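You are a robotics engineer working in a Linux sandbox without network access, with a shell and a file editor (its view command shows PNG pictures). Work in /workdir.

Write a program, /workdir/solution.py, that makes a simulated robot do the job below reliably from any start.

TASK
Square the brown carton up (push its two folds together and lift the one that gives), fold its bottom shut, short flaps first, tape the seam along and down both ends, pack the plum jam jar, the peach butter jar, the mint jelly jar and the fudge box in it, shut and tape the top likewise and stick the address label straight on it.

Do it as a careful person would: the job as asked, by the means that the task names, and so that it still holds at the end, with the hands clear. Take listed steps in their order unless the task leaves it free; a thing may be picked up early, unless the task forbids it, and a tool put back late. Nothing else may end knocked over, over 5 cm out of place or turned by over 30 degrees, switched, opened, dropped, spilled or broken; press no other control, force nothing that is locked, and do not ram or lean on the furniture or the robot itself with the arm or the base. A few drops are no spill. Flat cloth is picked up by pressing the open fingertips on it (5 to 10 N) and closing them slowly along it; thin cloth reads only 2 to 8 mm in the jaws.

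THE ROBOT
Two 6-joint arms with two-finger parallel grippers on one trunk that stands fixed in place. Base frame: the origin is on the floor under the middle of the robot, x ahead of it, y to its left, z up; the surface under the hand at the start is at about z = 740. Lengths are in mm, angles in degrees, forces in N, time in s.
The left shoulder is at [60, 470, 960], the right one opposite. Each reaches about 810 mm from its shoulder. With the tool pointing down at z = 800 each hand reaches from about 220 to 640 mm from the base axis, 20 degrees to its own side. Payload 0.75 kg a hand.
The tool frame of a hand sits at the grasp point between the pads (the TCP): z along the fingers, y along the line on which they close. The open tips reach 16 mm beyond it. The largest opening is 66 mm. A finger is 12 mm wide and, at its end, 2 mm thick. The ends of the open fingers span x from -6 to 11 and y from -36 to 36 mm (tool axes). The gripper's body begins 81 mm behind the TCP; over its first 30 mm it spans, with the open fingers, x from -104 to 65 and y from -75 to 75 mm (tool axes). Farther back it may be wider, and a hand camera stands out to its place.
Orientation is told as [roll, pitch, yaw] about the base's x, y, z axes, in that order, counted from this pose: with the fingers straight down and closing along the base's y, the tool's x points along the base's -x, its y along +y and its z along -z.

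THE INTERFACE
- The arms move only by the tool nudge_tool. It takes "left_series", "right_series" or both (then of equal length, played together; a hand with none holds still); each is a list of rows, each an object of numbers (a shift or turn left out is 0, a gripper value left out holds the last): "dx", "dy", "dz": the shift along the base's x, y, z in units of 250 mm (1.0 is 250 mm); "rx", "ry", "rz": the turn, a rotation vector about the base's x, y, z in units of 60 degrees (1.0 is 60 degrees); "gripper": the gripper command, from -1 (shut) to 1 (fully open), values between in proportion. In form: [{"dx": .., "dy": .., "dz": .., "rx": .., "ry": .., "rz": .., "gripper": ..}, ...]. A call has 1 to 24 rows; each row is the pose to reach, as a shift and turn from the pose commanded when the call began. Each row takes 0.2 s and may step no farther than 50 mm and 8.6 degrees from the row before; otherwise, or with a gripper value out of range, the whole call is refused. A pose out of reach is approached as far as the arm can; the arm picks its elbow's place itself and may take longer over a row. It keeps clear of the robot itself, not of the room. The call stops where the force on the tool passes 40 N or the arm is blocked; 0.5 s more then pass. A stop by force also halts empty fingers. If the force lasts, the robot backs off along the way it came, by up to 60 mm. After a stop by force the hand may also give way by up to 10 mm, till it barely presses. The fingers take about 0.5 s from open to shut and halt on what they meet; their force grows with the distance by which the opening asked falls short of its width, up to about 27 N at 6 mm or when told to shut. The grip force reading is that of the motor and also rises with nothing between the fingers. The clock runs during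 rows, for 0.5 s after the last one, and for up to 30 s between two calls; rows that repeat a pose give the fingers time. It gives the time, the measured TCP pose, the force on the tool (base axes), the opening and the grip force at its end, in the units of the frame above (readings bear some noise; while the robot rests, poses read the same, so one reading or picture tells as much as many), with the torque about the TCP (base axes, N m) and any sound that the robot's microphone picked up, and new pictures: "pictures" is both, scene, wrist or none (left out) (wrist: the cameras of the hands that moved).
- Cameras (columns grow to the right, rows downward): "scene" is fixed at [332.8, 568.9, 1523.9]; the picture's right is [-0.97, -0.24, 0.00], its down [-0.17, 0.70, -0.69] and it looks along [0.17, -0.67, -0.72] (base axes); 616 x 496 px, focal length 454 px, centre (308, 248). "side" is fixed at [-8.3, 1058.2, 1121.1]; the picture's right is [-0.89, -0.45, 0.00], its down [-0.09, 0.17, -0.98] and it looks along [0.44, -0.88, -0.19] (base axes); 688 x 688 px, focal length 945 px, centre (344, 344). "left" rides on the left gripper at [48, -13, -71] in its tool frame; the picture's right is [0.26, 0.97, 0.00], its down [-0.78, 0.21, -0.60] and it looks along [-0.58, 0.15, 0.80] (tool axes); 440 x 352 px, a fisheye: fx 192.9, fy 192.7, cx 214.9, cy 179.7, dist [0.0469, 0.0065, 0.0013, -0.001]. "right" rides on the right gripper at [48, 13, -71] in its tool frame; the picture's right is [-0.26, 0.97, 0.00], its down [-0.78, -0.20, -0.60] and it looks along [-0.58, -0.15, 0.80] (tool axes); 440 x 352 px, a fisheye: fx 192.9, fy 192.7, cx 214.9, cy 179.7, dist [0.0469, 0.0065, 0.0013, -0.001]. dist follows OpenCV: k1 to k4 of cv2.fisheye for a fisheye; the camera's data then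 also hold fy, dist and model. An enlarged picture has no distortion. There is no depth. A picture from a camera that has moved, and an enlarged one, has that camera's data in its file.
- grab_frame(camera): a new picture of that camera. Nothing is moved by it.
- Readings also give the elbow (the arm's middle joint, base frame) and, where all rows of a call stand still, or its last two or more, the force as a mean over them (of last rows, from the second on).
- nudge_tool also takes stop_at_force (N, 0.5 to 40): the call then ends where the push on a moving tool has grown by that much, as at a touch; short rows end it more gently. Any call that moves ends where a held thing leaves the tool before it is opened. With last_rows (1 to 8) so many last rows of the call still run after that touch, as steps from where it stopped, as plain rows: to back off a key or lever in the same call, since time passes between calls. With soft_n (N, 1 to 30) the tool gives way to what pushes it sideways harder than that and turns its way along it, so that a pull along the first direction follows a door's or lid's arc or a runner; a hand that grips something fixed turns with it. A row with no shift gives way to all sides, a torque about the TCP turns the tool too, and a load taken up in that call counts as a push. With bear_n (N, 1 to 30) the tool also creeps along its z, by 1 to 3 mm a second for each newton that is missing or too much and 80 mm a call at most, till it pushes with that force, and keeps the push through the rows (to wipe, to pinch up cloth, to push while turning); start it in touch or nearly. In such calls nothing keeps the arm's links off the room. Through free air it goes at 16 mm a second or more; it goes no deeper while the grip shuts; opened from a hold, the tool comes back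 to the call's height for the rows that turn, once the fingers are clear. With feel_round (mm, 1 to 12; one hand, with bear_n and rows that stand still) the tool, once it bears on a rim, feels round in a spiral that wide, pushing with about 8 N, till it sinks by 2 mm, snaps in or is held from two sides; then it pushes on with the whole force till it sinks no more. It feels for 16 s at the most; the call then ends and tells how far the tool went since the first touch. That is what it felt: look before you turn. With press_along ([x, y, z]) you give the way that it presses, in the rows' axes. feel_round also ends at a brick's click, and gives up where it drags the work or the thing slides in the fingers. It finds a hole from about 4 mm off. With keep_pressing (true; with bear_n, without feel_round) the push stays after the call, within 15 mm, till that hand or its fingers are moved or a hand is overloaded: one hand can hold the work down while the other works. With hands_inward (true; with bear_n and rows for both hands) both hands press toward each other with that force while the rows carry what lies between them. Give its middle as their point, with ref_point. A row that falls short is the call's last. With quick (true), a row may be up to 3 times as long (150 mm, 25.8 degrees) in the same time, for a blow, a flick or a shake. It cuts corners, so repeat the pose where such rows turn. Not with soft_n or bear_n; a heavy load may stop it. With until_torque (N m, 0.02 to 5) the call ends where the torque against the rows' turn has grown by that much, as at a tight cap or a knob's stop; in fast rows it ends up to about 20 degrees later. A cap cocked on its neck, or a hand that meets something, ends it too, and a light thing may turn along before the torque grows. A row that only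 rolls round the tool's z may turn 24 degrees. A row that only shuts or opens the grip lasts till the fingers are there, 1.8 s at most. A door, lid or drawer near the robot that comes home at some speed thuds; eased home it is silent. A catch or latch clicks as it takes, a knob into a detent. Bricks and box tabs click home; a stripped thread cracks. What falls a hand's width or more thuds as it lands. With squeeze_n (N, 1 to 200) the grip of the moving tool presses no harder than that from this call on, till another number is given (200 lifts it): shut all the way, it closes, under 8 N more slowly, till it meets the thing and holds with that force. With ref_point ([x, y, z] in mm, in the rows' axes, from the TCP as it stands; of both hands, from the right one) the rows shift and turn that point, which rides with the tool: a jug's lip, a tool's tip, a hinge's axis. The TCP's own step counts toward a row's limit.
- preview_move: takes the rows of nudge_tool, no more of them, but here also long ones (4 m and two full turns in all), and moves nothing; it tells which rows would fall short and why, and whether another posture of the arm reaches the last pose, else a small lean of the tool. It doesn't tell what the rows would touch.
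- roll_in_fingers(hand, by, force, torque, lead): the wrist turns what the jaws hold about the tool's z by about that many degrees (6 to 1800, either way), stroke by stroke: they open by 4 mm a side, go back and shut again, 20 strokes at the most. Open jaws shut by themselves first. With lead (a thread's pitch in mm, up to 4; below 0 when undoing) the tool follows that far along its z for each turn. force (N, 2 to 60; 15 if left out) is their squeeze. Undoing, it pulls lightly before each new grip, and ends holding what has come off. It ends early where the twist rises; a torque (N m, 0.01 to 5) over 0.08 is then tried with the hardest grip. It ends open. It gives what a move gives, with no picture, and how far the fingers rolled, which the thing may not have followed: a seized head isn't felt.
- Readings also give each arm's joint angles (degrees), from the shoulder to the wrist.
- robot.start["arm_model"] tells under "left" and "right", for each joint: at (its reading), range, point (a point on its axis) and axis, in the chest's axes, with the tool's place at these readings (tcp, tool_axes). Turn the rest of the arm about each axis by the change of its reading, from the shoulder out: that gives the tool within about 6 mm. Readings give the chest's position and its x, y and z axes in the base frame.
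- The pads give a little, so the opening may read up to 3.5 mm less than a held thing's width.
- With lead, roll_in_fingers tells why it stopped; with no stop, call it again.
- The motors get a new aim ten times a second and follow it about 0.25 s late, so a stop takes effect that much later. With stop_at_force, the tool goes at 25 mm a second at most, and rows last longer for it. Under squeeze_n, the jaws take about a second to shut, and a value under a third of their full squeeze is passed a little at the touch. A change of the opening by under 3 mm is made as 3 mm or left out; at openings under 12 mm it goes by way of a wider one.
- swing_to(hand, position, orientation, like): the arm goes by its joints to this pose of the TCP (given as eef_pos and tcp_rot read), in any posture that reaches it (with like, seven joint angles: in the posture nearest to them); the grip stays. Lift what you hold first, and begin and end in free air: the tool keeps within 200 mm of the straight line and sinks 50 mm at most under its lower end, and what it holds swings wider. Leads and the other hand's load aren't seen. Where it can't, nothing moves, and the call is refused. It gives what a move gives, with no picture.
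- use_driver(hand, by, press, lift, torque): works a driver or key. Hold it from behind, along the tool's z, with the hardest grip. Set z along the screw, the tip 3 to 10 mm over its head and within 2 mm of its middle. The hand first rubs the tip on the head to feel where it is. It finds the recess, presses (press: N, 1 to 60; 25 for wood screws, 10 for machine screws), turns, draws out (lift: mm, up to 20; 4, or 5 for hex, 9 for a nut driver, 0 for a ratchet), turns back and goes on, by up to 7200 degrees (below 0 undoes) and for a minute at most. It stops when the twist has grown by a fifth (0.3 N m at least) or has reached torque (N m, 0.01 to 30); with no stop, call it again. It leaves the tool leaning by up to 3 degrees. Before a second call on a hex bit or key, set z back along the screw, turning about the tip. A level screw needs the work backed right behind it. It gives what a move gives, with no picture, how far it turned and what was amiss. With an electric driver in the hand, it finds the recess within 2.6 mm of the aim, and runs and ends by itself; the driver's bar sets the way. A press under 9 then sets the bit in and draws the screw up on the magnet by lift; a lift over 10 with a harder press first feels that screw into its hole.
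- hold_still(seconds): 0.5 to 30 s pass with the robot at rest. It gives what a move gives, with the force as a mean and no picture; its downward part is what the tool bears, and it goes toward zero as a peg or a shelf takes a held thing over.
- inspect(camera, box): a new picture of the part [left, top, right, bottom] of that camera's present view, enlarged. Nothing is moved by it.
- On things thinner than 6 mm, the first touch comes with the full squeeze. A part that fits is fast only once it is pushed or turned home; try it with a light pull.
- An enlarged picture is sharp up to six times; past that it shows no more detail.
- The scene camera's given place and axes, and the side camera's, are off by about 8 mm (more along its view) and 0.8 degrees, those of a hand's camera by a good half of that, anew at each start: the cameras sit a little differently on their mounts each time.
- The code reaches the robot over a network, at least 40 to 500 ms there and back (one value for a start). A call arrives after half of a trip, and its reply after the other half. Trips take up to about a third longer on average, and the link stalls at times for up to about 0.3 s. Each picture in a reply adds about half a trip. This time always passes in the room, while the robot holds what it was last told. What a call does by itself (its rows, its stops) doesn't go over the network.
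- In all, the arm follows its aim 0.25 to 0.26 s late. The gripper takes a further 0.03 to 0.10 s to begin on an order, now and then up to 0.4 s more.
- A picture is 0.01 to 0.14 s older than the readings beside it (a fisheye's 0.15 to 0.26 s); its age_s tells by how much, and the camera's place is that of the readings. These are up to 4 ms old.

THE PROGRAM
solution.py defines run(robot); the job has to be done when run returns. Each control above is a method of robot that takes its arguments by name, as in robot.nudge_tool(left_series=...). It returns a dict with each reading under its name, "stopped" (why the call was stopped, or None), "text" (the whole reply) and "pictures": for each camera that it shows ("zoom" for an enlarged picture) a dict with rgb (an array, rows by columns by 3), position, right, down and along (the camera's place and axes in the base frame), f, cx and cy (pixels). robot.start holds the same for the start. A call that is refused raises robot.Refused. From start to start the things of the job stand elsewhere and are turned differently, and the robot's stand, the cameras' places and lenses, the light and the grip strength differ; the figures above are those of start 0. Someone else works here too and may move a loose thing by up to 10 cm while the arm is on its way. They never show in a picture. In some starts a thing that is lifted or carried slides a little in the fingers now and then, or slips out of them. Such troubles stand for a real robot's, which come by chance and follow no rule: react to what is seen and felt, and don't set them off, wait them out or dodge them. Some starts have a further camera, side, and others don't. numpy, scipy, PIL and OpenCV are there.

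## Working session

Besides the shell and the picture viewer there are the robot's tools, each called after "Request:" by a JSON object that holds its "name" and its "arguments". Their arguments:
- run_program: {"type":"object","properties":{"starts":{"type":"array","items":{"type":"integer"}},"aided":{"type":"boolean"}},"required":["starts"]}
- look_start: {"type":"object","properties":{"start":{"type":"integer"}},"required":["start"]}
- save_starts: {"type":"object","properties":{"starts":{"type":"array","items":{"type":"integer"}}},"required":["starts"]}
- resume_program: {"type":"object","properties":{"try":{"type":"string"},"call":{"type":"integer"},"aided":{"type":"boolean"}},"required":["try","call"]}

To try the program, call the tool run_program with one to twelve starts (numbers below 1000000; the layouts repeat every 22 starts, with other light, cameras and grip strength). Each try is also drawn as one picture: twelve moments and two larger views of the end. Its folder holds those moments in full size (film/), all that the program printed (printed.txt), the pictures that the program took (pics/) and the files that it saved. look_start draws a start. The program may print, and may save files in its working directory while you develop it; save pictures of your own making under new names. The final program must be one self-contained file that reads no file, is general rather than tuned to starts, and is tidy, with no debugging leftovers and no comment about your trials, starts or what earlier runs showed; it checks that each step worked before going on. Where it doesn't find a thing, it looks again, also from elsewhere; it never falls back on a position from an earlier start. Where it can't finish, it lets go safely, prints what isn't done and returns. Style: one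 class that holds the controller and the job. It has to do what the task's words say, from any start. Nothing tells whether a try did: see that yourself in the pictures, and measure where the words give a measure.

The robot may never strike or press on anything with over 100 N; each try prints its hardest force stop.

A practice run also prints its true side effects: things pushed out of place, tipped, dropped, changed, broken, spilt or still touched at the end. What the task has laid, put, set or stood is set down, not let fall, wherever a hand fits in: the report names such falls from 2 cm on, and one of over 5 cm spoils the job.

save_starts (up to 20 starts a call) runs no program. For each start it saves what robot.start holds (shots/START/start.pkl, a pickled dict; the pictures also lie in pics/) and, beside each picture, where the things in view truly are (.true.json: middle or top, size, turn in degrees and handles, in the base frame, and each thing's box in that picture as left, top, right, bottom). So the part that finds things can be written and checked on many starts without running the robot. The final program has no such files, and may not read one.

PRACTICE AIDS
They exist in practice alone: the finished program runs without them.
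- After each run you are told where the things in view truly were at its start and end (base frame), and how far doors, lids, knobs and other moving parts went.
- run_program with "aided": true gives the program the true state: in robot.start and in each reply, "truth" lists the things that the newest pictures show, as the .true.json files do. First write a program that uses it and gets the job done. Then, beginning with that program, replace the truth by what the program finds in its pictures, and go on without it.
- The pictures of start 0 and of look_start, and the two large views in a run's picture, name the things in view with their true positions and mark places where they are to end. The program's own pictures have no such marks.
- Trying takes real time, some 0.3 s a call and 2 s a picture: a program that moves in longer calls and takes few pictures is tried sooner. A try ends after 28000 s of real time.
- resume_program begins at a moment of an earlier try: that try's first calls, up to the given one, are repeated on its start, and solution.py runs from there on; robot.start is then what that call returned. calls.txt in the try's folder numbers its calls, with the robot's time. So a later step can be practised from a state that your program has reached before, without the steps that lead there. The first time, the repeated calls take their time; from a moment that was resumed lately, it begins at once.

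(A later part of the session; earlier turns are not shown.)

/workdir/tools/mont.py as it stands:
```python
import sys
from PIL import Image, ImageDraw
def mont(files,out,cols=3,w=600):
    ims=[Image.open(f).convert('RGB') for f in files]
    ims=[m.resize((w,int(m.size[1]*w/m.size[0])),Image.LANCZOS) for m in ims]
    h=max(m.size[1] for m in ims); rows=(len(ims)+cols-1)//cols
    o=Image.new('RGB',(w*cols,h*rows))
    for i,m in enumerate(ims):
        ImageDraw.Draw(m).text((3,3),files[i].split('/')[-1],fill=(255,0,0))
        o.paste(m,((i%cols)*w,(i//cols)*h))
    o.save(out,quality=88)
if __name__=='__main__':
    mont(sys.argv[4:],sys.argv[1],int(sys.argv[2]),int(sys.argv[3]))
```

View /workdir/runs/131_start252/film.png

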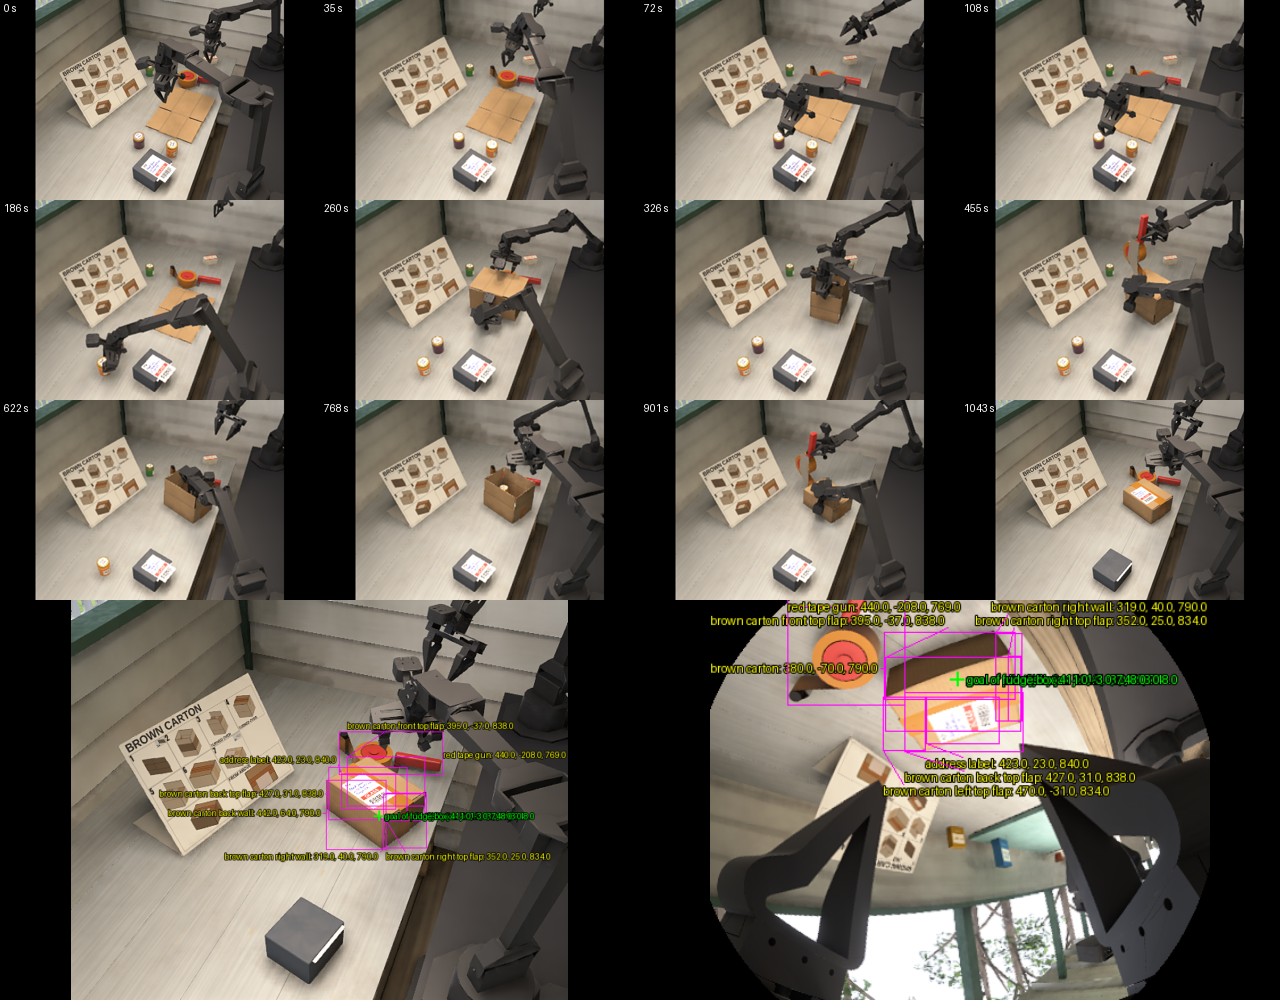

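```bash
cd /workdir && awk '$2>780 && $2<860 && /grab/' runs/131_start252/calls.txt; ls runs/131_start252/pics/*.png | tail -24 | xargs -n1 basename | tr '\n' ' '; python3 tools/ends.py 131; cp view/a.jpg view/ends131.jpg; python3 tools/mont.py view/b.jpg 4 380 $(ls runs/131_start252/pics/*.png | tail -22 | head -8)
```

```text
503 807.0 s grab_frame
505 808.5 s grab_frame
471_right.png 489_left.png 491_right.png 495_right.png 498_right.png 520_left.png 522_right.png 526_right.png 530_right.png 553_left.png 555_right.png 582_right.png 586_right.png 589_right.png 598_right.png 610_right.png 622_right.png 637_right.png 648_left.png 650_right.png 654_left.png 658_left.png 683_left.png 685_right.png 
```

View /workdir/view/ends131.jpg

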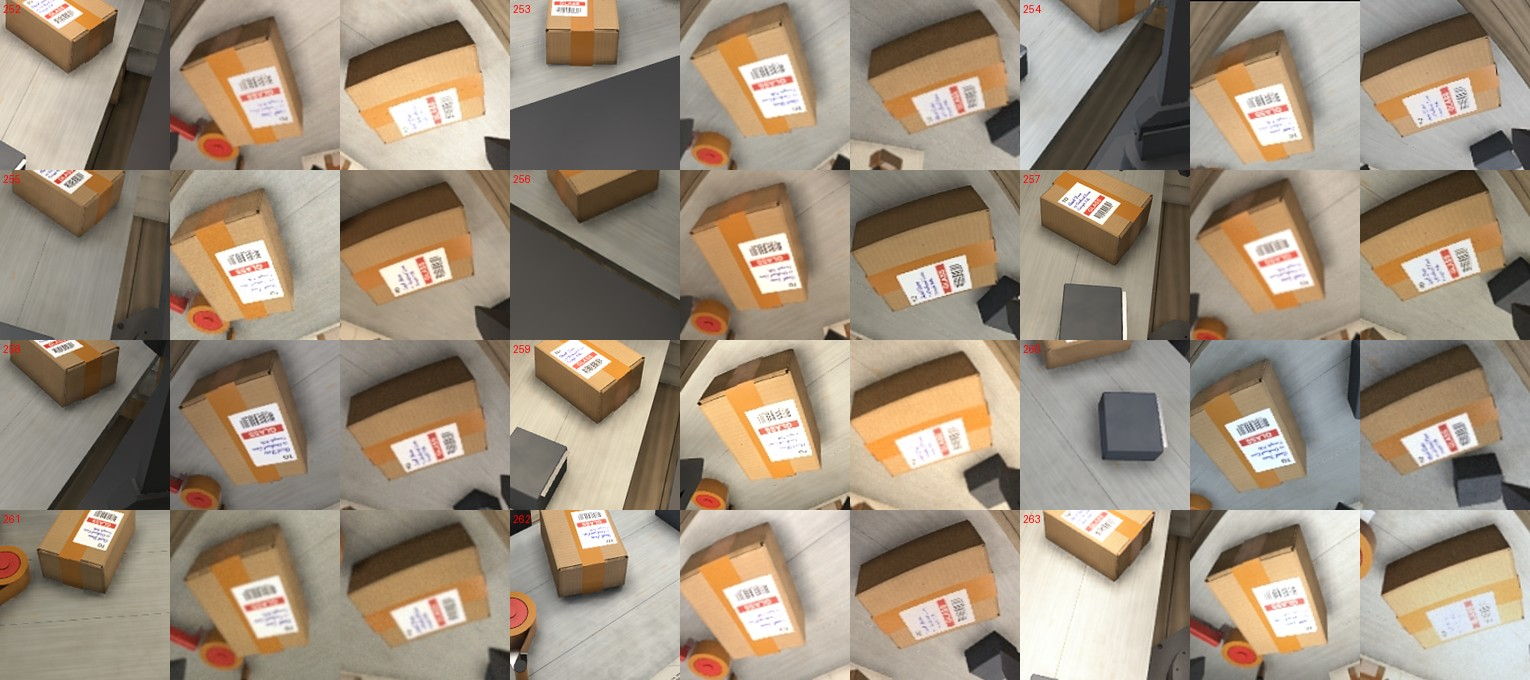

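View /workdir/view/b.jpg

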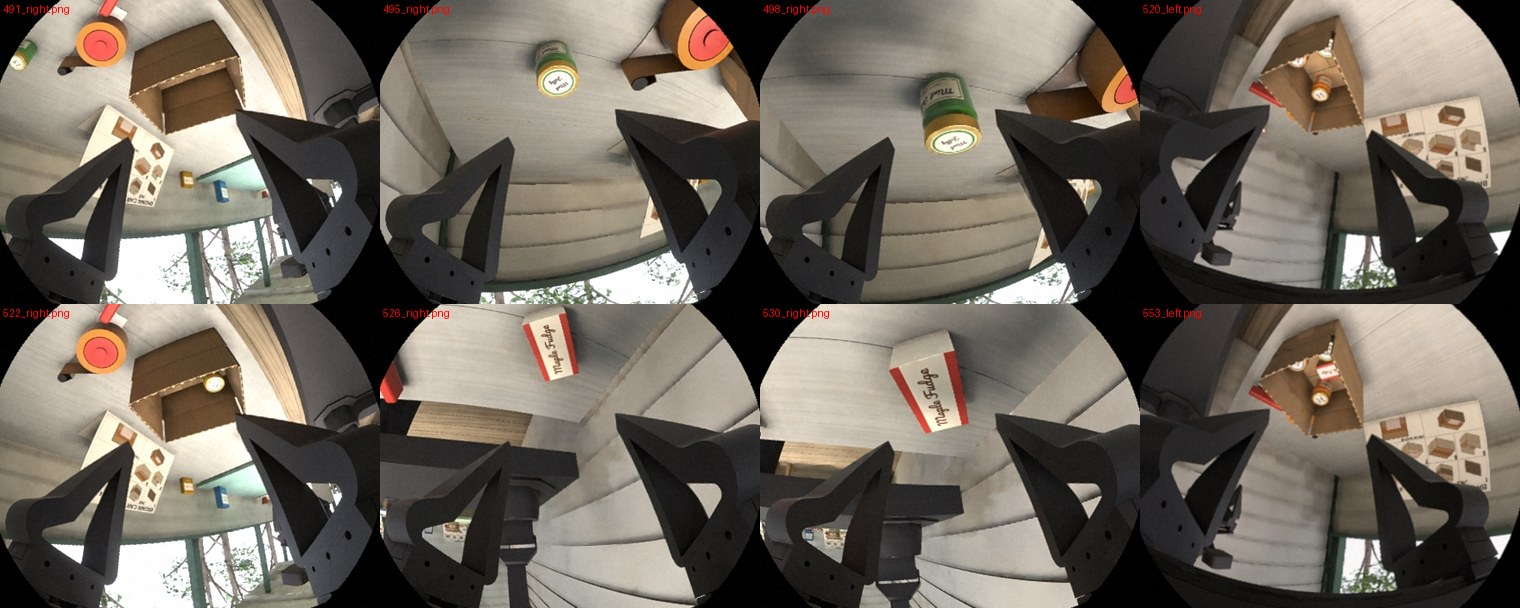

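```bash
cd /workdir && awk '{$1="";$2="";$3=""; print}' runs/131_*/calls.txt | sed -E 's/[0-9]+(\.[0-9]+)?/N/g' | sort | uniq -c | sort -rn | head; cat runs/131_start256/printed.txt; cat runs/131_start252/pics/610_right.json | head -c 700; echo; python3 tools/mont.py view/b.jpg 4 380 $(for s in $(seq 252 263); do ls runs/131_start$s/pics/*_right.png | tail -5 | head -1; done)
```

```text
   4166    nudge_tool
   1139    hold_still
   1127    grab_frame
   1120    swing_to
The carton is packed, taped and labelled.
{"position": [492.9, -119.0, 969.4], "right": [-0.9163, 0.3867, 0.1039], "down": [-0.1669, -0.6048, 0.7787], "along": [0.3639, 0.6962, 0.6187], "f": 192.9, "cx": 214.9, "cy": 179.7, "fy": 192.7, "dist": [0.0469, 0.0065, 0.0013, -0.001], "model": "fisheye", "age_s": 0.196}
```

View /workdir/view/b.jpg

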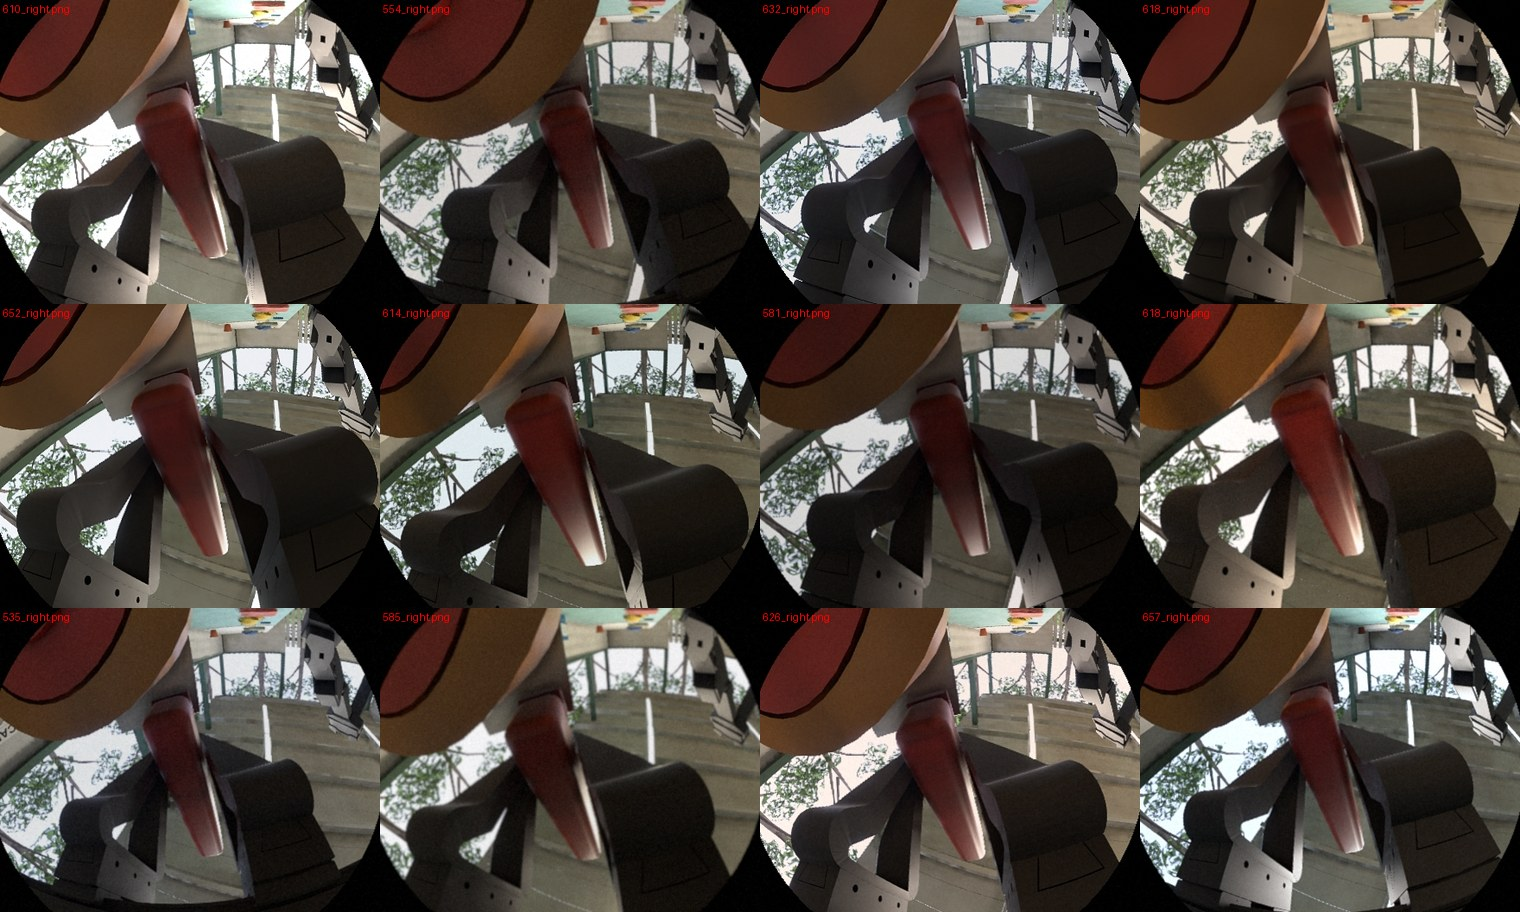

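```bash
cd /workdir && cmp solution.py old/final_run131.py && echo same && wc -l solution.py && ls
```

```text
same
2287 solution.py
data
exp
final
lg
lib.py
mk
old
pics
pv
rs
runs
shots
solution.py
src
st
start0
tools
view
```

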